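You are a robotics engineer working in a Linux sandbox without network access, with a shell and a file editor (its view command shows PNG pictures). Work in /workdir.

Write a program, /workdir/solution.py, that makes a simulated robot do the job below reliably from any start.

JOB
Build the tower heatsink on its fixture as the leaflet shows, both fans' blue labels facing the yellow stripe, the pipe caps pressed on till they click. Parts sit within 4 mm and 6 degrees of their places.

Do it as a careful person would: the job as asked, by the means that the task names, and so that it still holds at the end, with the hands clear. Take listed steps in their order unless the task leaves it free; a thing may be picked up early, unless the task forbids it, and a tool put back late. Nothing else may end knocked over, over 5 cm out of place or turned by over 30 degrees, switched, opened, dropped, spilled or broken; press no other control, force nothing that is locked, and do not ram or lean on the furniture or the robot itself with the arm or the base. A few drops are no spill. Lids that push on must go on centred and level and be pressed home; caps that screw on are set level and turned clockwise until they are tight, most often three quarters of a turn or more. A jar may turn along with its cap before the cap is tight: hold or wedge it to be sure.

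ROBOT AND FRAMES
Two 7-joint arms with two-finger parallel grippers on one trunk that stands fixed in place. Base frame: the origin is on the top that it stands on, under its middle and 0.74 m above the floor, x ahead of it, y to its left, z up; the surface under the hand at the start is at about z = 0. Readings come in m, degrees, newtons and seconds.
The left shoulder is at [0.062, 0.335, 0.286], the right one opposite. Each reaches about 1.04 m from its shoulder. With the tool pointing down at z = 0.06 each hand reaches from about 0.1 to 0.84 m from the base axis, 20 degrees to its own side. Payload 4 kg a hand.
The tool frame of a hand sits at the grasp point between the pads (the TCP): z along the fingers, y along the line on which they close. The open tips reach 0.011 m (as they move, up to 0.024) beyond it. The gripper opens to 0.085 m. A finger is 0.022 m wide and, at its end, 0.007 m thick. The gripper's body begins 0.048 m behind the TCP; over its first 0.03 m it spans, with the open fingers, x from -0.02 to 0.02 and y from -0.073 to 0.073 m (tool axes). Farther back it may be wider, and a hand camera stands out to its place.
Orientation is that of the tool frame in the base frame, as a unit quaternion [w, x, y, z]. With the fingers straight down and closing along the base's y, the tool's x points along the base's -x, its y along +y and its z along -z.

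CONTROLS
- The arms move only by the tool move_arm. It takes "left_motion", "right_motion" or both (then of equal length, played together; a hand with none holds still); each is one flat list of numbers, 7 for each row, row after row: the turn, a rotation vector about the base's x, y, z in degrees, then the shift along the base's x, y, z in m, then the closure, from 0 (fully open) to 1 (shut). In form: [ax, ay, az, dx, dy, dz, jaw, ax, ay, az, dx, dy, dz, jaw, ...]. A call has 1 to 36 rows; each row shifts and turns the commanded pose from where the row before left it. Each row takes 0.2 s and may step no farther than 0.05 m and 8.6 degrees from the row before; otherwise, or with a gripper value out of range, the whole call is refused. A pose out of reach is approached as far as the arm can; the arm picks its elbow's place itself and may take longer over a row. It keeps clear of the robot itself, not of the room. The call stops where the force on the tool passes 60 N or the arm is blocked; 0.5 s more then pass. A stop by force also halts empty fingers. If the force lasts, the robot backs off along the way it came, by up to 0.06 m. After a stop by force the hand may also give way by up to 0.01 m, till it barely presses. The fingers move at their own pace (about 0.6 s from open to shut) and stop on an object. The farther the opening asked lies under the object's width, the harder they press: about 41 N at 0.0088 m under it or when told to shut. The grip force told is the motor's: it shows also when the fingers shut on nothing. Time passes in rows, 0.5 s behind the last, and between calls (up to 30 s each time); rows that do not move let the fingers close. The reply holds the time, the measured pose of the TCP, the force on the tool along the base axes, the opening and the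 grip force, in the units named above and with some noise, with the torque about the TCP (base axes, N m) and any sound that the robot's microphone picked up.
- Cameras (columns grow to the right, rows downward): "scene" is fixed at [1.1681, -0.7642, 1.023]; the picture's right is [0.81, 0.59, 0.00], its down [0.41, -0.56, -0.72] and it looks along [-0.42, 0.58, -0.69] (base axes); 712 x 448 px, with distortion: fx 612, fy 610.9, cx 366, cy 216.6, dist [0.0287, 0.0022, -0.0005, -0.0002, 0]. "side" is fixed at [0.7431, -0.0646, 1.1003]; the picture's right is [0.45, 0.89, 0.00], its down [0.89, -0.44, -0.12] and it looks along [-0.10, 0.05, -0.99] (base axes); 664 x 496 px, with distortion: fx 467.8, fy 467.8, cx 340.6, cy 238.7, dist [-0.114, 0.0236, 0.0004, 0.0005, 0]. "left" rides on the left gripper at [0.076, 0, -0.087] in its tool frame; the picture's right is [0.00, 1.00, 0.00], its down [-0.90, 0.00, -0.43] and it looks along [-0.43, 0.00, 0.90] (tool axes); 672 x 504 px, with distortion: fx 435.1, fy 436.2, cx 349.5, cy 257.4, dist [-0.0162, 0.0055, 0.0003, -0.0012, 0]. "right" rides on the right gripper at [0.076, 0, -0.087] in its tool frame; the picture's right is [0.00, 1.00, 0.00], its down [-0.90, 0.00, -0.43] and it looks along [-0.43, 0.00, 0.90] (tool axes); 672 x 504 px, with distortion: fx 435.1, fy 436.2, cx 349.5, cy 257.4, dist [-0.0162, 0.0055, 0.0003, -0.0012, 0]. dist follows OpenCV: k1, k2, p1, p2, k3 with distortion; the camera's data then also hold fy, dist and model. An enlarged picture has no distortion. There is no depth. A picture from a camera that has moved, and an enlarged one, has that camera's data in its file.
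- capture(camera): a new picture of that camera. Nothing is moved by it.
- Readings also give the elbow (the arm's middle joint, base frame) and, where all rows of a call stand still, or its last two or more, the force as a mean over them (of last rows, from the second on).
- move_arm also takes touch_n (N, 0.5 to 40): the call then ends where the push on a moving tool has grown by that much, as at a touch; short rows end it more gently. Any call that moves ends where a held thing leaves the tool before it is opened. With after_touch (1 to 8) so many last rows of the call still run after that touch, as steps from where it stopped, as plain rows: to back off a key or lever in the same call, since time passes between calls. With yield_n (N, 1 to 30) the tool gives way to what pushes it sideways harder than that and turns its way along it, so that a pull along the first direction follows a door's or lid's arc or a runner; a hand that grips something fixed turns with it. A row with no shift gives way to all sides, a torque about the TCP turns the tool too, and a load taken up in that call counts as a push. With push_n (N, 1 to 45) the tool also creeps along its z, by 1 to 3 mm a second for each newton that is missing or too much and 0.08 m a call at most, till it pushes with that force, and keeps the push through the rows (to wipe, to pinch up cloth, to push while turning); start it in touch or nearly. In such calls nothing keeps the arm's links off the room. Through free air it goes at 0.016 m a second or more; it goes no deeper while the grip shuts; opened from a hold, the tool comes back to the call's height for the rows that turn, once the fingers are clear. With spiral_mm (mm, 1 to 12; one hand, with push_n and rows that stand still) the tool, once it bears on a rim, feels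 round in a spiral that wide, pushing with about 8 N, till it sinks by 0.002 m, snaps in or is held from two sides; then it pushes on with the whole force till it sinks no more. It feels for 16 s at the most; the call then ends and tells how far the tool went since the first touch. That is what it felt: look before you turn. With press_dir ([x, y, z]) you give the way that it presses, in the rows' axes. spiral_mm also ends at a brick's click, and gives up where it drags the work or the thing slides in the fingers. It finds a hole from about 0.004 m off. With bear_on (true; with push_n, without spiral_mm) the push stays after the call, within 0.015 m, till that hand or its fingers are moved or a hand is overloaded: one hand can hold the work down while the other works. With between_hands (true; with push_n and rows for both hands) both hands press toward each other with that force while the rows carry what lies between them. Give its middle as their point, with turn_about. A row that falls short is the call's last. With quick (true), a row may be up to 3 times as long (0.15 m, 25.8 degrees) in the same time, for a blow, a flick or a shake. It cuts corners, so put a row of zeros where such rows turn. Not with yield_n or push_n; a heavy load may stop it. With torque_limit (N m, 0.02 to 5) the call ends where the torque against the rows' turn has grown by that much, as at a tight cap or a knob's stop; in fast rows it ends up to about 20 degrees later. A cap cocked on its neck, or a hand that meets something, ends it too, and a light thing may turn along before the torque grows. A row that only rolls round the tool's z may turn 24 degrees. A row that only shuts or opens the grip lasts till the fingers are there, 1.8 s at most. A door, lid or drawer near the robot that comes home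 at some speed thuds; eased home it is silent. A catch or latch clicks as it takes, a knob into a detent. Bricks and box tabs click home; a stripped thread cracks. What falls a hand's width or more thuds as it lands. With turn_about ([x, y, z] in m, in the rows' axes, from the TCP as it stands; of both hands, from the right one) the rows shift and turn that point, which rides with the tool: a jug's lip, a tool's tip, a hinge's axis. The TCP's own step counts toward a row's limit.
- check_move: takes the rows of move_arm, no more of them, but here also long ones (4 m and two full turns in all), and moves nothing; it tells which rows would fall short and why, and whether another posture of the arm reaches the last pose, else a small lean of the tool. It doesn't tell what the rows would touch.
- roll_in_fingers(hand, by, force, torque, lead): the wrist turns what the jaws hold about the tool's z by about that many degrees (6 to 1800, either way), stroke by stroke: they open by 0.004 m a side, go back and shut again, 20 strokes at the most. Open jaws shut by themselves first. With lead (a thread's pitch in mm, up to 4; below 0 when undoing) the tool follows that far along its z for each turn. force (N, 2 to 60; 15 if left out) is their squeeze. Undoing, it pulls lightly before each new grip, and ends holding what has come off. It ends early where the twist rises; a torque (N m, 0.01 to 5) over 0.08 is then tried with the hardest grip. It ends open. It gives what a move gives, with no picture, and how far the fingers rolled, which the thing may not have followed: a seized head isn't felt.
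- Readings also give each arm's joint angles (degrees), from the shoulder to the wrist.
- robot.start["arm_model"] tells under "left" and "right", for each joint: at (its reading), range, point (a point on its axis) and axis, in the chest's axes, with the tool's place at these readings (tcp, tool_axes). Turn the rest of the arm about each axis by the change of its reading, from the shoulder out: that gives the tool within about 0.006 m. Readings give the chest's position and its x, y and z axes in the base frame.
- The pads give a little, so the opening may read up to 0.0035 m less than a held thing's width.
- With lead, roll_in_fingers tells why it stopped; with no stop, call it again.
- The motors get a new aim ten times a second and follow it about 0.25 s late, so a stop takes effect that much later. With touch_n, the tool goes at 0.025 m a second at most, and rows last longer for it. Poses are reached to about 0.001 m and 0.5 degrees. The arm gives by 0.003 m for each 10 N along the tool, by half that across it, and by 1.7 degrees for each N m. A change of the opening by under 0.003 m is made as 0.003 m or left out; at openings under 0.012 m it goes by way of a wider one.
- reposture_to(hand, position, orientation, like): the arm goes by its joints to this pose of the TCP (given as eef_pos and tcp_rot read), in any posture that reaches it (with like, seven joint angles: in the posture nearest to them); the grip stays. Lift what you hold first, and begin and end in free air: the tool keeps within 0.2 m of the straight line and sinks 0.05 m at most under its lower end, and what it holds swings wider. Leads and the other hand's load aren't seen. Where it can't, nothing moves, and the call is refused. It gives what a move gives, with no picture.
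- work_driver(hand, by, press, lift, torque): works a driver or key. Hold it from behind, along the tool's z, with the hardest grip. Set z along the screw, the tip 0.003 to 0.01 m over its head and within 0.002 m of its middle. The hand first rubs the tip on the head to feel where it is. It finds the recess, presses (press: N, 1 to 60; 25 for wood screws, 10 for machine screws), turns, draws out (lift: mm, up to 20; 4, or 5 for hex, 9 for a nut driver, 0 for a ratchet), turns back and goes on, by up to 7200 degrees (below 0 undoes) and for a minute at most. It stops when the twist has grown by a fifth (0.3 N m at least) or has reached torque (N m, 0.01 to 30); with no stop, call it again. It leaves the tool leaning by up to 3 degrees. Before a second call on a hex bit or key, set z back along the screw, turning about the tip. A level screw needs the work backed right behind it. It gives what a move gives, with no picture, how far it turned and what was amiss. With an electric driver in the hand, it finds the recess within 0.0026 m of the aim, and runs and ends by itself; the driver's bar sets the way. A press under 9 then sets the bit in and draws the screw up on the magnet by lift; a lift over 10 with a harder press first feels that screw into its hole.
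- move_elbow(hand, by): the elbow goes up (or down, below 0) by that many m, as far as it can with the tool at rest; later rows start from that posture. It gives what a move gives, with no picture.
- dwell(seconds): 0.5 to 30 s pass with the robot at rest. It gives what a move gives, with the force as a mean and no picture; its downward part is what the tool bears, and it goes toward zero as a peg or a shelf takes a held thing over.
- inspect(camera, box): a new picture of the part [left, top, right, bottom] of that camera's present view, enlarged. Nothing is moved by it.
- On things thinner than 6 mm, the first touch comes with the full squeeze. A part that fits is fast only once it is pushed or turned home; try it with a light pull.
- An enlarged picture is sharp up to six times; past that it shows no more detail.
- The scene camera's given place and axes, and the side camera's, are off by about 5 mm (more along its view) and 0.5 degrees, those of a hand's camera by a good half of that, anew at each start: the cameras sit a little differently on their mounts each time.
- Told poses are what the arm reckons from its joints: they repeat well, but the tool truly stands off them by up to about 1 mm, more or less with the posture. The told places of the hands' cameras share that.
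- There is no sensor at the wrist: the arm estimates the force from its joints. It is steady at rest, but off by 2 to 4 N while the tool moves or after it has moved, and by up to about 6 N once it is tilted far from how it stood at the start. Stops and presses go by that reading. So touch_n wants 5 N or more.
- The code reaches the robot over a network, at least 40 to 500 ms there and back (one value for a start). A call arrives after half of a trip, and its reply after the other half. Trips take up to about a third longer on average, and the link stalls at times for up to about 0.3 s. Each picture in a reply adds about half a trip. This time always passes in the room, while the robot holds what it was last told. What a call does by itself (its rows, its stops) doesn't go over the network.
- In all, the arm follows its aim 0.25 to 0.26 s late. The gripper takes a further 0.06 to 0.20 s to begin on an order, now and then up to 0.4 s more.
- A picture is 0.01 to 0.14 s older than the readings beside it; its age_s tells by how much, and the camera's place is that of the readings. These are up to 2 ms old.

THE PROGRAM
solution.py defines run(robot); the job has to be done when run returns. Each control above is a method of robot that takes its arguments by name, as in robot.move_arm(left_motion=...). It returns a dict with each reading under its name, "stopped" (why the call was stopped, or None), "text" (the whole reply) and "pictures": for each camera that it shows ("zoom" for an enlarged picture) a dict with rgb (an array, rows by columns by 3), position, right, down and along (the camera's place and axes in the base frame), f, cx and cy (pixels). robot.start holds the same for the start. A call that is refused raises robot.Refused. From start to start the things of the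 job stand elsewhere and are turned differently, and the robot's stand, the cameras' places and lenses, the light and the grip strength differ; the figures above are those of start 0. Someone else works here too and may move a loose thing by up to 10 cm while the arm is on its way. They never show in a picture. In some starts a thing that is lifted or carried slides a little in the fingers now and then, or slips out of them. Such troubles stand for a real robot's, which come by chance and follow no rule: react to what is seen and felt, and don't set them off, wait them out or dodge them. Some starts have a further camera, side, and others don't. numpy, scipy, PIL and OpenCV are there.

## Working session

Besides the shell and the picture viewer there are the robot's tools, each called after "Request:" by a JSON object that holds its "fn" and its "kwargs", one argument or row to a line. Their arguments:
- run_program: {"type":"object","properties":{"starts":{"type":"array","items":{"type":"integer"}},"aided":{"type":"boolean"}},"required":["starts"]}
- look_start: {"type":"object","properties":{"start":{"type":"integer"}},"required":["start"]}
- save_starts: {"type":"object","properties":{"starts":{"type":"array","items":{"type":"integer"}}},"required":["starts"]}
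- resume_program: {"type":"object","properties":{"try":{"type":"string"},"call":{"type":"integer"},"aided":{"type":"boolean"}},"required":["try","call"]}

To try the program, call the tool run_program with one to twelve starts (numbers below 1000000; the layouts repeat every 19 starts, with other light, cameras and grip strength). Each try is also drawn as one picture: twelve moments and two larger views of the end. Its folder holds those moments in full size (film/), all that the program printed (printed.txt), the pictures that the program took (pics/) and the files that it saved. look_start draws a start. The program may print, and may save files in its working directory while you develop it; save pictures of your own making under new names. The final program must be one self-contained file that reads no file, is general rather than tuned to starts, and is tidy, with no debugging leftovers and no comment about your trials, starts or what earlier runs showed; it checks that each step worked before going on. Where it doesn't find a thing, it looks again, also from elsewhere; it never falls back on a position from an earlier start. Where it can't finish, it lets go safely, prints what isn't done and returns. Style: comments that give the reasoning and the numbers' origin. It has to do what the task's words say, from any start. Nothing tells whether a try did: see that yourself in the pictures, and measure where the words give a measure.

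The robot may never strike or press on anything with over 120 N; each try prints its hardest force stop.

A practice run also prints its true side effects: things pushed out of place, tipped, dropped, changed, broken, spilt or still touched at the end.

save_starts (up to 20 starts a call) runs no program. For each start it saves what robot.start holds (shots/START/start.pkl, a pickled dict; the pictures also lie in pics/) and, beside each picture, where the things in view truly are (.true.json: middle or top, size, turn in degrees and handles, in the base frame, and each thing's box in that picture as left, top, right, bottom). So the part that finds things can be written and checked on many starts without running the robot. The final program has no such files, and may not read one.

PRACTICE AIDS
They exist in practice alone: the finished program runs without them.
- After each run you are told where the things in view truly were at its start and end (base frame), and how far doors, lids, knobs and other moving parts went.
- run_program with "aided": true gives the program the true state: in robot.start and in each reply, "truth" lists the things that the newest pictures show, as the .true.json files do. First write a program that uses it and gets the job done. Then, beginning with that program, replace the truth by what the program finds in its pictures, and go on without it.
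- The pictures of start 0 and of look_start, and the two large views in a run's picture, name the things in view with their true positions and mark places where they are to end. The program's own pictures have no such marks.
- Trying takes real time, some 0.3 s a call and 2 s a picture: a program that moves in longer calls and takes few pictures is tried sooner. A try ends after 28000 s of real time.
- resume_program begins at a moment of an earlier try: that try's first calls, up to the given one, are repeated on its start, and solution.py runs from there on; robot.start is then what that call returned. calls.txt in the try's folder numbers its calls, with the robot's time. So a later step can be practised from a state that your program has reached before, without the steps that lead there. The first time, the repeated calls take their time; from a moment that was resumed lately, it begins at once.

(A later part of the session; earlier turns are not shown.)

```bash
cd /workdir && cat dev/p4_parts.py; cat build.py; cat dev/cases.py; cat /tmp/after.py; cat /tmp/ed.py
```

```text
# ------------------------------------------------------------------ the parts
# A part's frame has its origin in the middle of its top, y along its row of holes and z up; a
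# fan's x points out of its label.  The sizes (mm) were measured on the parts.

HOLES = (33, 11, -11, -33)
MAT = 0.006             # the top of the two mats that the parts are laid out on
RAILS = 0.014           # the top of the two rails that hold the thin bracket off its mat


def holes(radius=4.4):
    return [ring([0, y, 0], radius) for y in HOLES]


def pipe_tip(eye):
    return [ring([0, 0, 0], 1.05, 16)] + (flanks(eye, (-7, 4), (-0.5, 1.5), 0.8) or [arc(eye, -7, 4, -1, 32)])


def standing_pipe(eye):
    """Its foot is left out, being sunk in the rack or the base."""
    return joined(pipe_tip(eye) + flanks(eye, (-90, 4), (-8, 4), 5))


def whole_pipe(eye):
    return joined(pipe_tip(eye) + flanks(eye, (-149, 4), (-8, 4), 5) + [arc(eye, -151, 3.9, 1, 40)])


def pipe_side(eye):
    """A lying pipe, as far as it looks copper: its rim mirrors the ground."""
    tip = joined(flanks(eye, (-7, 3.5), (-0.3, 1.4), 0.8) + [arc(eye, 0.2, 1, 1, 12)])[:2]
    return joined([tip, *flanks(eye, (-149, 3.5), (-8, 3.5), 5), arc(eye, -151.3, 3.3, 1, 40)])


def quarters(radius):
    return list(zip(*(np.split(v, 4) for v in ring([0, 0, 0], radius, 40))))


CAP_TOP = quarters(6.55)                        # its side mirrors the ground
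CAP_FROM_AFAR = fixed_outline(quarters(6.9))    # glare spreads the top by about a third of a pixel


def whole_cap(eye):
    return joined(CAP_TOP + [arc(eye, -21, 7.7, 1, 32)])


def cap_side(eye):
    """A lying cap.  Its closed end is chamfered, and the other one shows the bore."""
    top = ring([0, 0, 0], 6.55, 40) if eye[2] > 0.03 else arc(eye, 0, 6.55, 1, 40)
    bore = [ring([0, 0, -21], 4.3, 24), arc(eye, -21, 7.7, -1, 40)] if eye[2] < -0.05 else []
    rims = [top, arc(eye, -2, 7.8, 1, 40), arc(eye, -21, 7.7, 1, 40)]
    return joined(flanks(eye, (-20, 7.8), (-2, 7.8), 1.5) + rims + bore)


def on_face(side, y, z, radius, count):
    """A circle on one of a fan's two faces."""
    return [v[:, [2, 0, 1]] for v in ring([y, z, side * 12.5], radius, count)]


FAN_TOP = ([segment([s * 12.5, -33, 0], [s * 12.5, 33, 0]) for s in (-1, 1)]
           + [segment([-11, s * 39.8, -4.3], [11, s * 39.8, -4.3], 1.5) for s in (-1, 1)])


def fan_outline(eye):
    if abs(eye[0]) < 0.03:
        return joined(FAN_TOP)
    side = np.sign(eye[0])
    return joined(FAN_TOP + [segment([side * 12.5, s * 40, -8], [side * 12.5, s * 40, -68]) for s in (-1, 1)]
                  + [on_face(side, 0, -40, 15, 32)] + [on_face(side, s * 34.6, -5.4, 2.2, 8) for s in (-1, 1)])


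def is_blue(colour):
    r, g, b = np.moveaxis(colour, -1, 0)
    return (b > 1.6 * r) & (b > 1.25 * g)


def shows_label(view, fan):
    """Whether the face on the fan's +x side is the one with the label.  That is blue all over,
    while the hub on the other face has only a blue ring."""
    spots = np.concatenate([on_face(1, 0, -40, radius, 12)[0] for radius in (2, 4, 6, 8, 10)])
    return is_blue(view.colour(view.project(apply(fan, spots)))).mean() > 0.8


def blades(*bearings):
    """The near edges of a lying fan's seven blades, with y toward its top.  They lie 4.7 mm under its face."""
    edge = [turn(Z * bearing) @ [radius, 0, -4.7] for bearing, radius in zip(bearings, (17, 25, 33))]
    return fixed_outline([segment(R @ a, R @ b, 1.5) for R in turn(np.outer(range(7), Z) * 360 / 7)
                          for a, b in zip(edge, edge[1:])])


FAN_ON_FOOT = pose([0, 0.04, -0.0125], np.array([Z, X, Y]).T)      # a fan's frame in that of one lying label up


def top_side(views, fan):
    """A lying fan's pose with y toward its top.  Its frame is square, but the blades tell the sides apart."""
    label_up = np.mean([shows_label(view, fan @ FAN_ON_FOOT) for view in views]) >= 0.5
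    spins = np.array([fan @ flat_pose([0, 0, 0], spin) for spin in range(0, 360, 90)])
    return ranked(views, blades(19.6, 9.2, -4.8) if label_up else blades(150, 159.4, 173), spins)[0]


def has_rolled(view, fan):
    """Whether a standing fan, seen from its label's side, is on another side than its foot."""
    face = fan @ inverse(FAN_ON_FOOT)
    return not np.allclose(top_side([view], face), face)


def copper(colours):
    """0 to 1: how much redder than blue a colour is.  All else on the bench is grey, green or blue."""
    r, g, b = np.moveaxis(colours, -1, 0)
    return np.clip(4 * np.minimum(r - b, 2 * (r - 0.8 * g)) / (r + b + 20), 0, 1)


class Grip:
    """A way to hold a part.  width: the part between the pads; spare: further opening to get round
    it; depth: fingertips below its frame; offset: fingertips from its middle toward the hand's own
    end; across: and to one side; short: how much sooner they may touch the ground (all mm); lean: of
    the hand toward that end (degrees); endwise: the pads take the part by its two ends.
    A grip with `then` only serves to set the part down so that it can be taken better.  For that the
    hand leans outward by the first angle, with its camera turned from the top by the second."""

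    def __init__(self, width, spare, depth, offset=0, lean=0, across=0, short=None, then=None, endwise=False):
        self.width, self.opening, self.depth = width * MM, (width + spare) * MM, depth * MM
        self.tips = np.array([offset, across, -depth]) * MM
        self.short = (short or max(1.5, 0.3 * depth)) * MM
        self.lean, self.then, self.endwise = lean, then, endwise

    def tool(self, yaw):
        """The tool's pose in the part's frame."""
        yaw += 90 * self.endwise
        R = attitude(yaw, self.lean)
        return pose(turn(Z * yaw) @ self.tips - R[:, 2] * tip_reach(self.width), R)


def shifting(width, spare, depth, *offsets, **more):
    """Upright grips that move a part, as it is, to where there is more room."""
    return [Grip(width, spare, depth, offset, then=(0, 0), **more) for offset in offsets]


class Kind:
    """A sort of part, standing upright.
    half: half its size in x and y; height: from its foot to its top (mm);
    seat: its top above the fixture's top once it is built in (the lowest one of its sort; mm);
    sure: the least support and weakest line at which a fit counts as this part;
    rim, bores: its edges; the pipes hide the bores once it is built in;
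    outline, in_hand: outlines to use instead while it stands loose and while it is held;
    shade: a test of its top's colour, given the greys of the picture, of the ground round it and of its holes;
    stray: how far it may be from where a picture from high above puts it, as `slack` in Fit."""

    def __init__(self, name, half, height, seat, grips, sure, rim=(), bores=(), outline=None, in_hand=None,
                 shade=None, stray=(7, 7, 12, 8, 12, 4)):
        self.name, self.grips, self.sure, self.shade, self.stray = name, grips, sure, shade, np.array(stray)
        self.outline = outline or fixed_outline([*rim, *bores])
        self.held_outline = in_hand or self.outline
        self.rim_outline = fixed_outline(rim) if rim else outline
        self.half, self.height, self.seat = np.array(half) * MM, height * MM, seat * MM
        self.round = half[0] == half[1] < 10
        self.standing, self.upright, self.fallen = self, np.eye(4), []

    def after_a_fall(self, half, height, grips, sure, upright=np.eye(4), outline=None, **more):
        """The same part resting on another side, with a frame of its own that has z up.  `upright` is
        the standing part's frame in that one, needed where it is built in without being set down."""
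        state = Kind(self.name, half, height, 0, grips, sure, outline=outline and laid(outline, upright), **more)
        state.standing, state.upright = self, upright
        self.fallen.append(state)
        return state

    def looks_right(self, view, T):
        spots = np.array([[x, y, 0] for x in (-0.6, 0.6) for y in (-0.55, 0, 0.55)]) * [*self.half, 0]
        spots[:, 0] = np.clip(spots[:, 0], -0.01, 0.01)
        around = view.colour_at(T, ring([0, 0, 0], 1.35 * self.half[1] / MM)[0]).mean(1)
        top = np.median(view.colour_at(T, spots), 0)
        inside = view.colour_at(T, np.outer(HOLES, Y) * MM).mean()
        return self.shade is None or self.shade(top, view.grey, np.percentile(around, 60), inside)

    def matches(self, fit, share=1.0):
        return fit.support >= share * self.sure[0] and fit.weakest >= share * self.sure[1]


# The pipes stand up to 128 mm above a part's seat, but the palm is only 71 mm behind the fingertips.
# So the low parts are held near one end with the hand leaning outward, which lets it take them all
# the way down.  The depths keep the pads' lower corners off what lies beneath.  Further grips are
# for when a neighbour is in a finger's way, or the bracket has left its rails.
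UPRIGHT = (6, 6, 12, 0, 0, 0)
BASE = Kind("base block", (19, 42), 24, 24, [Grip(38, 16, 15), Grip(38, 8, 10, 22), Grip(38, 8, 10, -22)], (0.7, 0.3),
            sides(19, 42), holes(4.1), shade=lambda top, grey, *_: top[0] > 1.1 * top[2] or top.min() > 1.2 * grey)
PIPE = Kind("heat pipe", (4, 4), 152, 156, [Grip(8, 20, 36)], (0.6, 0.3),
            outline=standing_pipe, in_hand=whole_pipe, stray=UPRIGHT)
BRACKET = Kind("spring bracket", (19, 64), 3, 27,
               [Grip(38, 14, 3, 44, 38), *shifting(38, 12, 5.5, 0, 30, -30, short=3)], (0.6, 0.2),
               sides(19, 64, corner=10) + [ring([0, y, 11], 4.7) for y in (-58, 58)], holes())
CRADLE = Kind("fan cradle", (52, 52), 27, 54, [Grip(44, 10, 2.5, 21, 35), *shifting(44, 10, 12, 0, 20, -20)], (0.62, 0.0),
              sides(22, 52)[:2] + sides(22, 52, corner=3)[2:]
              + [segment([s * 52, -44, 3], [s * 52, 44, 3], 4) for s in (-1, 1)], holes(),
              shade=lambda top, grey, *_: top.mean() < 1.15 * grey and not is_blue(top))
FIN = Kind("fin pack", (22, 52), 14, 68, [Grip(44, 10, 7.5, 36, 22), *shifting(44, 8, 10, 0, 38, -38, 53, -53)],
           (0.7, 0.3), sides(22, 52), holes(4.3),
           shade=lambda top, grey, *_: top.mean() > 0.95 * grey and not is_blue(top))
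FAN = Kind("fan", (12.5, 40), 80, 124, [Grip(80, 5, 25)], (0.55, 0.0), FAN_TOP, outline=fan_outline,
           shade=lambda top, grey, *_: top.mean() < 1.4 * grey and not is_blue(top))
COVER = Kind("top cover", (52, 52), 18, 136, [Grip(36, 16, 6), *shifting(36, 10, 6, 0, 30, -30)], (0.7, 0.3),
             sides(18, 50, corner=8), holes(),      # under glare its blue is burnt out
             shade=lambda top, *_: is_blue(top) or top[2] > max(245, 1.2 * top[0]))
CAP = Kind("pipe cap", (8, 8), 21, 159, [Grip(15.6, 14, 14), *shifting(15.6, 10, 10, 7, -7)], (0.8, 0.6),
           CAP_TOP, in_hand=whole_cap, shade=lambda top, grey, around, _: top.mean() > 1.08 * around, stray=UPRIGHT)

# A lying pipe, cap or fan is taken with the hand leaning toward its top end.  Once the part is turned
# upright, the hand then points a little downward, clear of the bench and with its camera on top.
LYING_PIPE = PIPE.after_a_fall(
    (4, 76), 4, [Grip(8, 16, 2.6, -16, -15, short=3), *shifting(8, 8, 5, 0, 45, -45, -73, short=3)], (0.54, 0.4),
    pose(Y * 0.076, turn(X * -90)), pipe_side, rim=sides(3.5, 74)[:2], stray=(6, 18, 12, 9, 0, 3),
    shade=lambda top, *_: top[1] - top[2] < 0.4 * top[0])       # copper gives about 0.2, the yellow stripe 0.55
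LYING_CAP = CAP.after_a_fall(
    (7.8, 10.5), 7.8, [Grip(15.6, 12, 2.5, -3.5, -20, short=2), *shifting(15.6, 12, 5, 0, short=3),
                       *shifting(21, 10, 5, 0, 7, -7, short=3, endwise=True)], (0.7, 0.4),
    pose(Y * 0.0105, turn(X * -90)), cap_side, rim=sides(7.8, 10.5), shade=CAP.shade, stray=(6, 6, 10, 4, 0, 10))
LYING_FAN = FAN.after_a_fall(
    (40, 40), 25, [Grip(80, 5, 16, -15, -20, then=(70, 0)), *shifting(80, 5, 12, 0)], (0.6, 0.2),
    rim=sides(40, 40, corner=6) + [ring([0, 0, 0], 15, 32)],
    bores=[ring([x, y, 0], 2.2, 8) for x in (-34.6, 34.6) for y in (-34.6, 34.6)], stray=(7, 7, 10, 10, 10, 4))

# The others are stood on the bench leaning past their balance, and tip onto the right side when let
# go: by 50 degrees from an edge, and by 55 + 62 degrees from upside down.  The cover is too wide for
# the fingers and is then pinched by one of its lips, which are 3 mm thick and 6 mm high.
TIP, FLIP = (50, 90), (62, 180)
FIN.after_a_fall((7, 52), 44, [Grip(14, 14, 14, offset, then=TIP) for offset in (0, 25)], (0.65, 0.4),
                 rim=sides(7, 51.6), shade=lambda top, *_: top.max() < 1.25 * top.min(), stray=(7, 7, 6, 1, 1, 4))
BASE.after_a_fall((12, 42), 38, [Grip(24, 14, 10, then=TIP)], (0.82, 0.6), rim=sides(12, 41.5), shade=BASE.shade)
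BASE.after_a_fall((19, 42), 24, [Grip(38, 12, 8, 22, 55, then=FLIP)], (0.8, 0.5), rim=sides(19, 42),
                  shade=lambda top, grey, _, inside: min(top.mean(), inside) > max(grey, 0.8 * top.mean()))
BRACKET.after_a_fall((19, 64), 14, [Grip(38, 14, 2, 44, 55, then=FLIP)], (0.7, 0.3),
                     rim=sides(19, 64, corner=10), bores=holes())
CRADLE.after_a_fall((52, 52), 30, [Grip(36, 14, 3.5, 22, 55, then=FLIP), *shifting(36, 10, 10, 0)], (0.7, 0.3),
                    rim=sides(18, 42, corner=4) + sides(52, 52, -14, corner=7), bores=holes(), shade=CRADLE.shade)
COVER.after_a_fall((52, 52), 12, [Grip(3, 14, -8, 30, 55, across, then=FLIP) for across in (-50, 50)], (0.7, 0.3),
                   rim=sides(52, 52, corner=7)[2:] + sides(50.5, 46, 6)[:2], bores=holes(), shade=CRADLE.shade)
CAP.after_a_fall((8, 8), 21, [Grip(15.6, 14, 9, then=(60, 0))], (0.8, 0.6),
                 rim=quarters(7.6) + quarters(4.3), stray=UPRIGHT)

# A fan that has landed standing on another side is laid flat first.
ROLLED_FAN = copy.copy(FAN)
ROLLED_FAN.grips = [Grip(80, 5, 25, then=(60, 0))]

HALF_TURN = flat_pose([0, 0, 0], 180)
SOFT = (3.0, 2.0, 1.7)      # reaches for the soft edges of a lying pipe's colour


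# ------------------------------------------------------------------ finding parts

def pipe_candidates(view, ground):
    """Places where a copper streak rises from that height as a standing pipe would."""
    points, _, seen = view.plan(ground, 2 * MM)
    redness = ndimage.gaussian_filter(copper(view.rgb), 1.5)
    score = np.zeros(seen.shape)
    heights = np.arange(0.036, 0.152, 0.008)
    for z in heights:
        pixels = view.project(points + z * Z)
        score += ndimage.map_coordinates(redness, [pixels[..., 1], pixels[..., 0]], order=1) / len(heights)
    peaks = np.argwhere((score == ndimage.maximum_filter(score, 15)) & (score > 0.5))
    return [pose(points[cell] + PIPE.height * Z) for cell in sorted(map(tuple, peaks), key=lambda c: -score[c])]


def fit_near(kind, view, guess, span, outline=None):
    """Fits a part within `span` mm of the guess, at about its height and slant."""
    outline, frame = outline or kind.outline, pose(guess[:3, 3])
    if kind.round:          # their edges are small and close together, so the search has to be fine
        near = ranked([view], outline, variations(guess, frame, x=(span, 0.4), y=(span, 0.4)), 0.3 * MM)[0]
        return Fit([view], outline, near, [3, 3, 0, 0, 0, 0], reaches=(0.7, 0.5))
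    if kind is LYING_PIPE:
        return Fit([view.only_copper()], kind.rim_outline, guess, [2, 0, 0, 0, 0, 2], guess, SOFT)
    near = ranked([view], outline, variations(guess, frame, x=(span, 1), y=(span, 1), rz=(span / 2, 1)))[0]
    return Fit([view], outline, near, [3, 3, 1.5, 0.3, 0.3, 3])


def lying_pipe_candidates(view, ground):
    """Poses along which the picture is copper, with the share of the length that is."""
    view, axis = view.only_copper(), segment([0, -82, 0], [0, 82, 0])[0]
    guesses = scan(view, LYING_PIPE.rim_outline, ground + LYING_PIPE.height, np.arange(0, 180, 1.5), 0.15)[:30]
    guesses = [slid for T in guesses for slid in variations(T, T, y=(60, 4))]     # its flanks do not fix it lengthwise
    shares = [np.average(view.colour_at(T, axis)[:, 0] > 25, weights=0.2 - np.abs(axis[:, 1])) for T in guesses]
    return [(share, T) for share, T in zip(shares, guesses) if share > 0.55]


def find(kind, view, ground, allowed):
    """Parts of this kind that rest at that height, in a picture from high above: how well each fits, and
    its pose.  A level one that is in full sight gets over 0.62, one that is askew still about 0.4."""
    if kind is LYING_PIPE:
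        found, apart = sorted(lying_pipe_candidates(view, ground), key=lambda pair: -pair[0]), 0.075
        found = [(share, T) for share, T in found if allowed(T)]
    else:
        outline = CAP_FROM_AFAR if kind is CAP else kind.outline
        if kind is PIPE:
            guesses = pipe_candidates(view, ground)
        else:
            yaws = [0] if kind.round else np.arange(0, 180, 3)
            guesses = scan(view, kind.rim_outline if kind is LYING_CAP else outline, ground + kind.height, yaws, 0.25)
        guesses = [T for T in guesses[:150] if kind.looks_right(view, T) and allowed(T)]
        fits = [fit_near(kind, view, T, 4, outline) for T in guesses[:12]]
        fits.sort(key=lambda fit: -fit.support - 0.3 * fit.weakest)
        for fit in fits[:4]: log("survey", kind.name, kind.half / MM, six(fit.pose), quality(fit))  # dev
        found, apart = [(fit.support, fit.pose) for fit in fits if fit.support > 0.38], 1.8 * kind.half[0]
    kept = []
    for support, T in found:
        if all(np.linalg.norm(T[:2, 3] - other[:2, 3]) > apart for _, other in kept):
            kept.append((support, T))
    return kept


def fit_askew(kind, views, guess):
    """Fits a part that has come to rest near the guess, maybe at another height or on a slant.
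    It takes pictures from several sides, for one alone tells little of either."""
    reaches = (1.2, 0.7, 0.5) if kind.half[0] < 0.01 else (3.0, 2.0, 1.0, 0.5)
    if kind is LYING_PIPE:
        views, reaches = [view.only_copper() for view in views], SOFT
    starts = [home_in(views, kind.outline, guess, kind.stray)]
    if kind in (LYING_PIPE, LYING_CAP):         # either end may be the top
        starts.append(home_in(views, kind.outline, starts[0] @ HALF_TURN, kind.stray * [0.3, 0.7, 0.3, 0.3, 0, 0.3]))
    elif len(views) > 1 and not kind.round:     # it may lean steeply on something
        starts.append(home_in(views, kind.outline, guess, kind.stray * 1.7))
    fits = [Fit(views, kind.outline, T, np.minimum(kind.stray, 5), T, reaches) for T in starts]
    for fit in fits:        # the arm's reckoning errs differently in each posture, so each picture judges by itself
        alone = [Fit([view], kind.outline, fit.pose, [0.7, 0.7, 0, 0, 0, 0], reaches=reaches[-2:]) for view in views]
        fit.support, fit.weakest = np.mean([(one.support, one.weakest) for one in alone], 0)
    return max(fits, key=lambda fit: fit.support)


def way_out(views, pipe):
    """The shift that draws a lying pipe out from under the rim of the cradle or the cover, if it lies there."""
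    axis = np.arange(-0.07, 0.071, 0.005)[:, None] * Y
    bare = np.median([view.only_copper().colour_at(pipe, axis)[:, 0] for view in views], 0) > 25
    hidden = 0.005 * (bare.argmax() - bare[::-1].argmax())
    return pipe[:3, 1] * (hidden + 0.025 * np.sign(hidden)) * (abs(hidden) > 0.007)
import glob,sys,re
src=''.join(open(f).read() for f in sorted(glob.glob('/workdir/dev/p[0-9]_*.py')))
if 'final' in sys.argv: src=''.join(l for l in src.splitlines(True) if not l.rstrip().endswith('# dev'))
else: src+=open('/workdir/dev/debug.py').read()+''.join(open(f).read() for f in sys.argv[1:])
compile(src,'solution.py','exec'); open('/workdir/solution.py','w').write(src); print(len(src.splitlines()),'lines')

CASES = [{'time': 1126.1, 'mounts': {'left': [[0.9999979718045625, -0.001958047846908775, 0.0004716305661094079, 0.0010343196123060684], [0.0019562454486304424, 0.9999908959406251, 0.0037922473034843426, -0.0008106622279365111], [-0.00047905167402426406, -0.003791316986917277, 0.999992698185841, 0.003104267258241612], [0.0, 0.0, 0.0, 1.0]], 'right': [[0.9999927704035781, -0.002683810333519963, 0.002693752525852335, 0.0036635403615032295], [0.0026984083996182914, 0.9999816150174455, -0.005430305627704464, -0.001690663491745653], [-0.002679129090901336, 0.00543753521322858, 0.9999816275702865, -0.002074760064018295], [0.0, 0.0, 0.0, 1.0]]}, 'tower': {'left': [[0.9999911125449407, 0.0042160207699620525, 0.0, 0.5005710219710431], [-0.004216020769962052, 0.9999911125449408, 0.0, 0.00016147540150495885], [0.0, 0.0, 0.9999999999999999, 0.017892951943475854], [0.0, 0.0, 0.0, 1.0]], 'right': [[0.9999953262828227, 0.003057353841479891, 0.0, 0.4998279348297978], [-0.003057353841479891, 0.999995326282823, 0.0, 0.0003931439581962747], [0.0, 0.0, 1.0, 0.018505743593124784], [0.0, 0.0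, 0.0, 1.0]]}, 'active': 'right', 'done': 16}, {'time': 1451.6, 'mounts': {'left': [[0.9999940109808244, 0.00282814450801031, -0.0019948937627846455, 0.0015046979654883452], [-0.00283059754130417, 0.9999952399703724, -0.0012279064119870176, 0.0006360900059332249], [0.0019914115702558185, 0.0012335457994120714, 0.9999972563185955, -8.80246624078025e-05], [0.0, 0.0, 0.0, 1.0]], 'right': [[0.999923995346272, -0.005633295858548328, -0.010966745575539043, 0.002258091234800159], [0.00558419441621639, 0.9999742705075751, -0.004502787532694746, 0.0007221791424535792], [0.010991828941101685, 0.004441204860480522, 0.9999297252286866, 0.0045057996147479795], [0.0, 0.0, 0.0, 1.0]]}, 'tower': {'left': [[0.9999967065036715, 0.0025665116034929766, 0.0, 0.5502649215777833], [-0.002566511603492978, 0.9999967065036711, 0.0, -0.00036420246138935055], [0.0, 0.0, 0.9999999999999998, 0.018004649423903413], [0.0, 0.0, 0.0, 1.0]], 'right': [[0.9999993583749921, 0.00113280607550702, 0.0, 0.5516877667371983], [-0.001132806075507021, 0.9999993583749918, 0.0, 0.00014145908405288014], [0.0, 0.0, 0.9999999999999998, 0.017661606920244433], [0.0, 0.0, 0.0, 1.0]]}, 'active': 'right', 'done': 16}, {'time': 237.9, 'mounts': {'left': [[0.9999670993067729, -0.0076840675005731785, 0.002599117281971542, 0.000563799257719564], [0.00768418281334951, 0.9999704756403122, -3.438282999413438e-05, 0.0006688830050431961], [-0.002598776344711503, 5.435379112319787e-05, 0.9999966216978814, 0.006001912515371251], [0.0, 0.0, 0.0, 1.0]], 'right': [[0.9999593619119611, -0.0023880287590407326, -0.008693206731092664, 3.346174569405463e-05], [0.002403965147144709, 0.9999954484131606, 0.0018232126955255437, -4.446738131711253e-05], [0.008688813278856553, -0.00184403676964598, 0.9999605512479967, -0.00030225960401504375], [0.0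, 0.0, 0.0, 1.0]]}, 'tower': {'left': [[0.999998230695516, -0.0018811182416572099, 0.0, 0.500822086269551], [0.0018811182416572085, 0.9999982306955156, 0.0, -0.00015962695151352602], [0.0, 0.0, 0.9999999999999997, 0.018105506027155997], [0.0, 0.0, 0.0, 1.0]], 'right': [[0.9999999998567354, 1.6927227336020383e-05, 0.0, 0.5002583192216458], [-1.6927227336022046e-05, 0.999999999856735, 0.0, -0.0012958918611996547], [0.0, 0.0, 0.9999999999999997, 0.018354778506157157], [0.0, 0.0, 0.0, 1.0]]}, 'active': 'right', 'done': 2}]
def restored(robot):
    job = Job(robot)
    c = min(CASES, key=lambda c: abs(c["time"] - robot.start["time"]))
    for h in (job.left, job.right):
        h.mount = np.array(c["mounts"][h.name]); job.tower[h] = np.array(c["tower"][h.name])
    if any(n not in robot.start.get("pictures", {}) for n in ("left", "right")):
        robot.start["pictures"] = {n: robot.capture(camera=n)["pictures"][n] for n in ("left", "right")}
    job.done = c["done"]
    job.active = min((job.left, job.right), key=lambda h: -np.linalg.norm(h.pose[:3, 3] - [0.45, 0.34 * h.side, 0.35]))
    return job

def run(robot):
    job = restored(robot)
    first = [job.active]
    put, pick = Job.put, Job.pick
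    def pick2(self, kind, lost):
        if first:
            first.pop(); raise Setback("after the drop")
        return pick(self, kind, lost)
    Job.pick = pick2
    try:
        for kind, *place in STEPS[job.done:job.done + 1]:
            log("----", kind.name, place, job.active.reply["time"], job)
            job.build(kind, np.array(place) * MM)
            job.done += 1
    except Trouble as t:
        log("FAILED", t); print("FAILED", t)
    job.clear_away(job.active); job.active.park()
def sub(f,a,b):
    s=open(f).read(); assert s.count(a)==1,(f,a,s.count(a)); open(f,'w').write(s.replace(a,b))
def between(f,a,b,new):
    s=open(f).read(); i=s.index(a); j=s.index(b,i); open(f,'w').write(s[:i]+new+s[j:])
J='/workdir/dev/p6_job.py'; H='/workdir/dev/p5_hand.py'; P='/workdir/dev/p4_parts.py'; G='/workdir/dev/p1_geometry.py'; W='/workdir/dev/p2_vision.py'
```

```bash
cd /workdir && ls runs | tail -12; grep -v "^      mv" runs/083_start126/log.txt | tail -40 | cut -c1-220; cat /tmp/t1.py; sed -n 1,400p dev/p2_vision.py
```

```text
081_start120
081_start121
081_start122
081_start123
081_start124
081_start125
081_start126
081_start127
081_start128
082_start120
083_start126
084_start123
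survey pipe cap [8. 8.] [591. -67.  39.   0.   0.   0.] q 0.45/0.40
survey pipe cap [8. 8.] [600.8 -67.7  39.    0.    0.    0. ] q 0.45/0.30
survey pipe cap [8. 8.] [516.4 -68.3  39.    0.    0.    0. ] q 0.35/0.30
survey pipe cap [ 7.8 10.5] [584.8 -58.  157.2   0.    0.   90.6] q 0.45/0.17
survey pipe cap [ 7.8 10.5] [519.9 -59.2 157.3   0.    0.   91.2] q 0.41/0.11
survey pipe cap [ 7.8 10.5] [563.8 -38.1 157.3  -0.   -0.    1.6] q 0.37/0.08
survey pipe cap [ 7.8 10.5] [493.   75.4 157.3  -0.   -0.   89.4] q 0.23/0.00
survey pipe cap [8. 8.] [516.6 -55.3 170.5   0.    0.    0. ] q 0.38/0.10
survey pipe cap [8. 8.] [596.6 -53.  170.5   0.    0.    0. ] q 0.33/0.10
survey pipe cap [8. 8.] [593.6 -55.8 170.5   0.    0.    0. ] q 0.47/0.40
survey pipe cap [8. 8.] [564.6 -41.3 170.5   0.    0.    0. ] q 0.43/0.20
survey pipe cap [8. 8.] [519.5 -56.4 170.5   0.    0.    0. ] q 0.33/0.20
sift pipe cap [8. 8.] [ 569.8 -157.5   27.     0.     0.     0. ] [ 570.  -153.    37.5    0.     0.     0. ] q 0.28/0.30 #30
sift pipe cap [8. 8.] [491.3 -69.7  27.    0.    0.    0. ] [497.5 -66.6  58.4   0.    0.    0. ] q 0.28/0.20 #31
sift pipe cap [ 7.8 10.5] [ 553.5 -163.1   13.8   -0.    -0.    91.7] [ 558.2 -164.4   -3.1   12.6  -12.6  -84.1] q 0.30/0.00 #32
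sift pipe cap [8. 8.] [ 552.1 -159.2   27.     0.     0.     0. ] [ 550.4 -169.1   -4.8    0.     0.     0. ] q 0.29/0.10 #33
sift pipe cap [8. 8.] [494.  -68.3  39.    0.    0.    0. ] [499.8 -65.4  70.2   0.    0.    0. ] q 0.45/0.30 #34
sift pipe cap [8. 8.] [591. -67.  39.   0.   0.   0.] [611.9 -67.3  53.4   0.    0.    0. ] q 0.33/0.20 #35
sift pipe cap [ 7.8 10.5] [584.8 -58.  157.2   0.    0.   90.6] [582.5 -44.1 140.6  -0.3  -0.3  90.9] q 0.33/0.00 #36
sift pipe cap [ 7.8 10.5] [519.9 -59.2 157.3   0.    0.   91.2] [518.2 -43.4 161.8  12.5 -11.9 -87.2] q 0.34/0.00 #37
sift pipe cap [8. 8.] [593.6 -55.8 170.5   0.    0.    0. ] [598.7 -57.9 134.1   0.    0.    0. ] q 0.30/0.20 #38
sift pipe cap [8. 8.] [564.6 -41.3 170.5   0.    0.    0. ] [551.4 -34.9 130.3   0.    0.    0. ] q 0.25/0.00 #39
survey pipe cap [8. 8.] [ 637.1 -330.1   27.     0.     0.     0. ] q 1.00/1.00
survey pipe cap [8. 8.] [ 637.  -290.1   27.     0.     0.     0. ] q 1.00/1.00
survey pipe cap [8. 8.] [ 642.3 -234.6   27.     0.     0.     0. ] q 0.68/0.80
survey pipe cap [8. 8.] [726.7 -18.7  27.    0.    0.    0. ] q 0.70/0.60
close pipe cap [ 636.2 -330.5   27.     0.     0.     0. ] q 1.00/1.00 #41
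close pipe cap [ 635.9 -330.5   27.     0.     0.     0. ] q 1.00/1.00 #42
held pipe cap [ 0.   0.   0.2  0.   0.2 -0. ] q 1.00/1.00 #43
entry False 6.2 [-1.1 -1.5 -1.8]
seat True 1.2 [-0.2 -0.4  0.1] [ 0.   0.2  1.2  0.3 -0.2 -0. ]
on cap 1.0 0
press 0.9 [-0.4 -1.   3.2] [0. 0. 0.] 0
press 0.7 [-0.4 -1.4  7.4] [ 0.2  0.1 -0. ] 0
press 0.6 [-1.  -1.2 10.9] [ 0.1  0.1 -0. ] 0
press 0.4 [-0.9 -0.7 14.9] [ 0.4  0.6 -0. ] 0
press 0.3 [-0.7 -0.7 18.8] [ 0.6  0.7 -0. ] 0
press 0.3 [-0.9 -1.2 20.5] [ 0.3  0.5 -0. ] 0
press -0.8 [-0.1 -1.6 24.3] [ 1.  -0.1 -0. ] 1
seated pipe cap [-0.3 -0.7 -0.   0.   0.   0. ] q 1.00/1.00 #44
import pickle,sys,time,glob,os
exec(''.join(open(f).read() for f in sorted(glob.glob('/workdir/dev/p[1-4]_*.py'))))
from PIL import Image, ImageDraw
np.set_printoptions(suppress=True,precision=2,linewidth=160)
def V(f,mount=np.eye(4),w=OPEN):
    p=pickle.load(open(f,'rb'))
    if 'tcp' in p: return View(p,p['tcp'],p['mount'],p['width'])
    v=View(p,np.zeros(3),np.eye(4),w); return View(p,p['position']-v.eye,mount,w)
def draw(view,items,out=None,k=2,gamma=0.8):
    I=Image.fromarray((255*(view.rgb/255)**gamma).astype(np.uint8)).resize((int(view.size[0]*k),int(view.size[1]*k)),Image.BICUBIC); D=ImageDraw.Draw(I)
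    for ol,T in items:
        P=apply(T,ol(apply(inverse(T),view.eye))[0]); uv=(view.project(P)+.5)*k-.5
        for (u,v),s in zip(uv,view.sees(P)): D.ellipse([u-1,v-1,u+1,v+1],fill=(255,0,0) if s else (255,255,0))
    if out: I.save(out)
    return I
def sheet(ims,cols,out):
    w=max(i.size[0] for i in ims); h=max(i.size[1] for i in ims); S=Image.new('RGB',(w*cols,h*((len(ims)+cols-1)//cols)))
    for n,i in enumerate(ims): S.paste(i,(n%cols*w,n//cols*h))
    S.save(out)
def P6(T): return np.concatenate([T[:3,3]*1e3,turn_vector(T[:3,:3])])
STARTS=[16,1,3,8,12,15]
LOG=[]
def log(*a): LOG.append(a)
six=lambda T: np.round(P6(T),1)
quality=lambda f: f"{f.support:.2f}/{f.weakest:.2f}"


# ------------------------------------------------------------------ pictures

class View:
    """A picture of a hand's camera, taken with the TCP at `tcp`.  `mount` corrects where the camera
    sits on the hand; `width` is the gripper's opening, which tells what the fingers hide."""

    def __init__(self, picture, tcp, mount, width):
        # The camera's axes come with one more decimal than the tool's quaternion.
        axes = np.stack([picture["right"], picture["down"], picture["along"]], 1)
        self.tool = pose(tcp, Rotation.from_matrix(axes).as_matrix() @ CAMERA[:3, :3].T)
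        self.pose = self.tool @ CAMERA @ mount
        self.width = width
        self.rgb = np.asarray(picture["rgb"], np.float32)
        self.grey = np.median(self.rgb)
        self.size = np.array(self.rgb.shape[1::-1])
        self.focal = np.array([picture["f"], picture.get("fy", picture["f"])])
        self.centre = np.array([picture["cx"], picture["cy"]])
        self.dist = picture.get("dist")

    @property
    def eye(self):
        return self.pose[:3, 3]

    def _distort(self, q):
        if self.dist is None:
            return q
        k1, k2, p1, p2, k3 = self.dist
        x, y = q[..., 0], q[..., 1]
        r2 = np.minimum(x * x + y * y, 4.0)
        gain = 1 + r2 * (k1 + r2 * (k2 + r2 * k3))
        return np.stack([x * gain + 2 * p1 * x * y + p2 * (r2 + 2 * x * x),
                         y * gain + p1 * (r2 + 2 * y * y) + 2 * p2 * x * y], -1)

    def project(self, points):
        local = (points - self.eye) @ self.pose[:3, :3]
        return self._distort(local[..., :2] / np.maximum(local[..., 2:], 1e-3)) * self.focal + self.centre

    def rays(self, pixels):
        seen = (np.asarray(pixels, float) - self.centre) / self.focal
        q = seen
        for _ in range(5):
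            q = q + seen - self._distort(q)
        return unit(np.concatenate([q, np.ones_like(q[..., :1])], -1) @ self.pose[:3, :3].T)

    def at_height(self, pixels, z):
        rays = self.rays(pixels)
        return self.eye + rays * ((z - self.eye[2]) / rays[..., 2:])

    def pixel_size(self, points):
        return np.maximum((points - self.eye) @ self.pose[:3, 2], 1e-3) / self.focal[0]

    def sees(self, points):
        """Which points lie in the picture and not behind this hand's fingers."""
        pixels = self.project(points)
        free = np.all((pixels > 2) & (pixels < self.size - 3), -1)
        to_tool = inverse(self.tool)
        eye = apply(to_tool, self.eye)
        way = apply(to_tool, points) - eye + 1e-9
        for low, high in finger_boxes(self.width):
            a, b = (low - eye) / way, (high - eye) / way
            enter, leave = np.minimum(a, b).max(-1), np.maximum(a, b).min(-1)
            free &= ~((enter < leave) & (enter < 0.995))
        return free

    def colour(self, pixels):
        where = [pixels[..., 1], pixels[..., 0]]
        return np.stack([ndimage.map_coordinates(self.rgb[..., c], where, order=1, mode="nearest")
                         for c in range(3)], -1)

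    def colour_at(self, T, points):
        return self.colour(self.project(apply(T, points)))

    def only_copper(self):
        """The picture with copper light and all else black.  Nothing else on the bench is redder than
        grey, so the reddest of what is not plainly copper tells the camera's colour cast."""
        red, green, blue = np.moveaxis(ndimage.gaussian_filter(self.rgb, (1, 1, 0)) + 10, -1, 0)
        cast = max(1.0, np.percentile((red / green)[red < 1.28 * green], 90))
        redness = red / cast - green - 0.2 * np.maximum(green - blue, 0)        # the last term drops the yellow stripe
        redness = ndimage.grey_closing(redness, int(0.006 * self.focal[0] / self.eye[2]) | 1)      # fills highlights
        view = copy.copy(self)
        view.rgb = np.repeat(np.clip(6 * redness, 0, 100)[..., None], 3, -1)
        return view

    def plan(self, z, step):
        """The picture as a map of the level plane at height z: points, colours, what is in sight."""
        corners = self.at_height(self.size * np.array([[0, 0], [0, 1], [1, 0], [1, 1]]), z)[:, :2]
        low = np.maximum(corners.min(0), self.eye[:2] - 0.45)
        high = np.minimum(corners.max(0), self.eye[:2] + 0.45)
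        xs, ys = np.meshgrid(*[np.arange(a, b, step) for a, b in zip(low, high)], indexing="ij")
        points = np.stack([xs, ys, np.full_like(xs, z)], -1)
        return points, self.colour(self.project(points)), self.sees(points)


def edge_field(image, blur):
    """Edges as complex numbers: the angle is twice that of the gradient (counted from the first
    image axis), so light-dark and dark-light are alike; the size runs up to 1 for any clear edge,
    so that black parts count as much as shiny ones."""
    a = ndimage.gaussian_filter(image, (blur, blur, 0), order=(1, 0, 0)) * blur
    b = ndimage.gaussian_filter(image, (blur, blur, 0), order=(0, 1, 0)) * blur
    power = (a * a + b * b).sum(-1)
    floor = max(4 * np.median(power), 0.02 * np.percentile(power, 90), 2.0)
    field = ((a + 1j * b) ** 2).sum(-1) / (power + floor)
    return field * np.sqrt((power + 1e-6) / (ndimage.maximum_filter(power, 2 * int(1.5 * blur) + 1) + 1e-6))


def image_normals(view, points, tangents):
    pixels = view.project(points)
    along = unit(view.project(points + 1e-4 * tangents) - pixels)
    return pixels, along[..., ::-1] * [1, -1]


def scan(view, outline, z, yaws, least, step=1.25 * MM):
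    """Level poses at height z, best first, at which the outline lies on edges of the picture."""
    points, image, seen = view.plan(z, step)
    field = edge_field(image, 1.0) * ndimage.binary_erosion(seen, iterations=2)
    model, tangents, _ = outline(np.array([0, 0, 1.0]))
    model, tangents = (v[np.abs(model[:, 2]) < 1.5 * MM] for v in (model, tangents))
    size = [fft.next_fast_len(n + int(0.12 / step)) for n in seen.shape]
    spectrum = fft.fft2(field.astype(np.complex64), size)
    best, best_yaw = np.full(seen.shape, -1.0), np.zeros(seen.shape)
    for yaw in yaws:
        R = turn(Z * yaw)
        cells, t = np.round((model @ R.T)[:, :2] / step).astype(int), tangents @ R.T
        stamp = np.zeros(size, np.complex64)
        np.add.at(stamp, tuple(cells.T), -(t[:, 0] + 1j * t[:, 1]) ** 2 / len(t))
        score = fft.ifft2(spectrum * np.conj(fft.fft2(stamp))).real[:seen.shape[0], :seen.shape[1]]
        best_yaw[score > best] = yaw
        best = np.maximum(best, score)
    peaks = np.argwhere((best == ndimage.maximum_filter(best, 11)) & (best > least))
    peaks = sorted(map(tuple, peaks), key=lambda cell: -best[cell])
    return [flat_pose(points[cell], best_yaw[cell]) for cell in peaks]


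def ranked(views, outline, poses, blur=0.7 * MM):
    """Many poses near each other, in the order of how well their outline lies on edges of the
    pictures.  Each line counts alike, as it is the short ones that fix a long part lengthwise."""
    middle = len(poses) // 2
    scores = 1e-6 * (np.arange(len(poses)) == middle)
    for view in views:
        model, tangents, line = outline(apply(inverse(poses[middle]), view.eye))
        placed = apply(poses[middle], model)
        keep = np.flatnonzero(view.sees(placed))
        if len(keep) < 8:
            continue
        keep = keep[::1 + len(keep) // 160]
        model, tangents, line = model[keep], tangents[keep], line[keep]
        weight = 1 / np.maximum(np.bincount(line)[line], 5)
        field = edge_field(view.rgb, max(1.0, blur / np.median(view.pixel_size(placed))))
        for first in range(0, len(poses), 2000):
            chunk = poses[first:first + 2000]
            turned = chunk[:, :3, :3].transpose(0, 2, 1)
            pixels, normals = image_normals(view, model @ turned + chunk[:, None, :3, 3], tangents @ turned)
            cells = np.clip(np.round(pixels).astype(int), 0, view.size - 1)
            wanted = (normals[..., 1] - 1j * normals[..., 0]) ** 2
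            scores[first:first + 2000] += (field[cells[..., 1], cells[..., 0]] * wanted).real @ weight
    return poses[np.argsort(-scores)]


def moves(rows):
    """Poses from rows of x, y, z (mm) and turns about them (degrees)."""
    poses = np.tile(np.eye(4), (len(rows), 1, 1))
    poses[:, :3, :3], poses[:, :3, 3] = turn(rows[:, 3:]), rows[:, :3] * MM
    return poses


def variations(T, frame, **spans):
    """Poses round T.  spans: x, y, z (mm) and rx, ry, rz (degrees) as (half range, step), meant in
    the axes and about the origin of `frame`."""
    axes = [np.arange(-spans[k][0], spans[k][0] + 1e-6, spans[k][1]) if k in spans else [0.0]
            for k in ("x", "y", "z", "rx", "ry", "rz")]
    return frame @ moves(np.stack(np.meshgrid(*axes, indexing="ij"), -1).reshape(-1, 6)) @ inverse(frame) @ T


def home_in(views, outline, guess, stray):
    """A search in all six freedoms, too many for a grid: poses are strewn round the guess, then ever
    closer round the best ones, while the pictures are blurred less and less."""
    chance, best = np.random.default_rng(0), guess[None]
    for share, blur in ((1, 2.5), (0.4, 2.0), (0.25, 1.4), (0.12, 1.0), (0.06, 0.7)):
        poses = best[np.arange(3000) % len(best)] @ moves(chance.normal(size=(3000, 6)) * stray * share)
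        poses[1500] = best[0]
        best = ranked(views, outline, poses, blur * MM)[:40]
    return best[0]


def nearest_edges(view, points, tangents, reach):
    """Looks across each model edge, up to `reach` to both sides, for the edge in the picture.
    Gives where it is (pixels), the direction across it, whether there is a clear one, and on which
    side the picture is burnt out white (1, -1 or 0)."""
    pixels, normals = image_normals(view, points, tangents)
    span = np.maximum(reach / view.pixel_size(points), 2.0)[:, None]
    offsets = np.arange(-np.ceil(span.max()) - 3, np.ceil(span.max()) + 3.1, 0.5)
    line = pixels[:, None] + offsets[:, None] * normals[:, None]
    sideways = (normals[:, ::-1] * [1, -1])[:, None]
    profile = sum(view.colour(line + k * sideways) for k in (-1, 0, 1)) / 3
    white = (profile.mean(-1) > 240).astype(float)
    # Blur acts on the light, not on its gamma-coded value; left coded, bright faces seem too large.
    light = (profile / 255) ** 2.2
    profile = 255 / 2.2 * light / (light.mean((1, 2), keepdims=True) + 1e-4) ** (1.2 / 2.2)
    slope = np.linalg.norm(ndimage.gaussian_filter1d(profile, 1.6, axis=1, order=1), axis=-1) * 2
    peak = (slope >= np.roll(slope, 1, 1)) & (slope >= np.roll(slope, -1, 1)) & (np.abs(offsets) <= span)
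    merit = peak * np.sqrt(slope) * (1 - 0.6 * (offsets / span) ** 2)
    at, rows = np.clip(merit.argmax(1), 1, len(offsets) - 2), np.arange(len(points))
    before, top, after = slope[rows, at - 1], slope[rows, at], slope[rows, at + 1]
    fine = np.clip(0.5 * (after - before) / np.maximum(2 * top - before - after, 1e-6), -1, 1)
    clear = (merit.max(1) > 0) & (top > 3.0)        # grain alone gives slopes of 1 to 2 grey levels a pixel
    burnt = white[rows, np.minimum(at + 6, len(offsets) - 1)] - white[rows, np.maximum(at - 6, 0)]
    return pixels + (offsets[at] + 0.5 * fine)[:, None] * normals, normals, clear, burnt


class Fit:
    """An outline drawn onto the edges of one or more pictures.

    slack: how far the pose may stray from the guess (standard deviations: x, y, z in mm, then turns
    about them in degrees), in the axes of `frame`; 0 holds that freedom fixed.
    Results: pose; glare, by how many pixels faces that are burnt out white seem too large; support,
    the share of the outline in sight that lies on edges, each line or ring counting alike; weakest,
    the same for the second worst line alone (a part of another length, or one that is mistaken by a
    hole, misses at two lines at least)."""

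    def __init__(self, views, outline, guess, slack, frame=None, reaches=(2.0, 1.0, 0.5)):
        self.views, self.outline, self.pose = views, outline, guess
        self.support = self.weakest = self.glare = 0.0
        frame = pose(guess[:3, 3]) if frame is None else frame
        for reach in reaches:
            if not self._match(reach * MM):
                return
            self._solve(guess, frame, np.asarray(slack, float), reach)
        if self._match(reaches[-1] * MM):
            hit = self.clear & (np.abs(self._errors(self.pose, self.glare)) < self.limit)
            shares = sorted(hit[self.line == n].mean() for n in set(self.line) if np.sum(self.line == n) > 3)
            if len(shares) >= 2 * len(views):
                self.support, self.weakest = np.mean(shares), shares[2 * len(views) - 1]

    def _match(self, reach):
        self.matches, marks = [], []
        for number, view in enumerate(self.views):
            model, tangents, line = self.outline(apply(inverse(self.pose), view.eye))
            seen = view.sees(apply(self.pose, model))
            if seen.sum() < 8:
                return False
            points = apply(self.pose, model[seen])
            pixels, normals, clear, burnt = nearest_edges(view, points, tangents[seen] @ self.pose[:3, :3].T, reach)
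            self.matches.append((view, model[seen], pixels, normals, burnt))
            limit = np.maximum(0.6 * reach, 0.9 * view.pixel_size(points)) / MM
            marks.append((line[seen] + 100 * number, clear, limit))
        self.line, self.clear, self.limit = map(np.concatenate, zip(*marks))
        return True

    def _errors(self, T, glare):
        """How far each point lies from its edge, in mm at the part's distance."""
        errors = []
        for view, model, pixels, normals, burnt in self.matches:
            points = apply(T, model)
            across = ((view.project(points) - pixels) * normals).sum(-1) - glare * burnt
            errors.append(across * view.pixel_size(points) / MM)
        return np.concatenate(errors)

    def _solve(self, guess, frame, slack, reach):
        def unknowns(v):
            return frame @ pose(v[:3] * MM, turn(v[3:6])) @ inverse(frame) @ guess, v[6]

        so_far = inverse(frame) @ self.pose @ inverse(guess) @ frame
        v = np.concatenate([so_far[:3, 3] / MM, turn_vector(so_far[:3, :3]), [self.glare]])
        slack = np.append(slack, 1.0)       # glare is about as wide as the lens's blur, a pixel or two
        free = np.flatnonzero(slack)
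        noise = 0.5         # mm a point: far more than its scatter, since neighbours share their errors
        for _ in range(5):
            e = self._errors(*unknowns(v))
            J = np.stack([(self._errors(*unknowns(v + 0.01 * np.eye(7)[k])) - e) / 0.01 for k in free], 1)
            weight = self.clear / (1 + (e / (0.25 * reach)) ** 2) ** 2 / noise ** 2
            v[free] -= np.linalg.solve(J.T @ (J * weight[:, None]) + np.diag(slack[free] ** -2),
                                       J.T @ (weight * e) + v[free] / slack[free] ** 2)
            v[6] = np.clip(v[6], 0, 2)
        self.pose, self.glare = unknowns(v)


# ------------------------------------------------------------------ outlines
# An outline gives, for an eye in the part's frame, points on its visible edges, their tangents and
# the number of the line that each belongs to.  The helpers' arguments are in mm.

def segment(a, b, spacing=2.5):
    a, b = np.array(a, float), np.array(b, float)
    shares = np.linspace(0, 1, max(2, int(np.linalg.norm(b - a) / spacing) + 1))[:, None]
    return (a + shares * (b - a)) * MM, np.tile(unit(b - a), (len(shares), 1))


def ring(centre, radius, count=24):
    angle = np.arange(count) * 2 * np.pi / count
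    outward = np.stack([np.cos(angle), np.sin(angle), 0 * angle], 1)
    return (np.array(centre) + radius * outward) * MM, np.cross(Z, outward)


def sides(half_x, half_y, z=0.0, corner=1.5):
    """The four straight sides of a level rectangle, without its corners."""
    x, y = half_x - corner, half_y - corner
    return ([segment([s * half_x, -y, z], [s * half_x, y, z]) for s in (-1, 1)]
            + [segment([-x, s * half_y, z], [x, s * half_y, z]) for s in (-1, 1)])


def joined(pieces):
    points, tangents = zip(*pieces)
    return np.concatenate(points), np.concatenate(tangents), np.repeat(range(len(points)), [len(p) for p in points])


def fixed_outline(pieces):
    edges = joined(pieces)
    return lambda eye: edges


def laid(outline, upright):
    """The outline in another frame, in which the part's own frame has the pose `upright`."""
    def edges(eye):
        points, tangents, line = outline(apply(inverse(upright), eye))
        return apply(upright, points), tangents @ upright[:3, :3].T, line
    return edges


def flanks(eye, low, high, spacing=2.5):
    """The two lines along which the eye grazes a cylinder or cone on the z axis; low and high are
    its ends as (z, radius)."""
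    eye = eye / MM
    away, bearing = np.hypot(eye[0], eye[1]), np.arctan2(eye[1], eye[0])
    at_eye = low[1] + (high[1] - low[1]) * (eye[2] - low[0]) / (high[0] - low[0])
    if abs(at_eye) >= away:
        return []
    lines = []
    for angle in bearing + np.array([-1, 1]) * np.arccos(at_eye / away):
        outward = np.array([np.cos(angle), np.sin(angle), 0])
        lines.append(segment(low[1] * outward + low[0] * Z, high[1] * outward + high[0] * Z, spacing))
    return lines


def arc(eye, z, radius, toward, count=24):
    """The half of a rim that is turned toward the eye (toward = 1) or away from it (-1)."""
    points, tangents = ring([0, 0, z], radius, count)
    keep = toward * (unit(points[:, :2]) @ unit(eye[:2] + 1e-9)) > 0.2
    return points[keep], tangents[keep]
```

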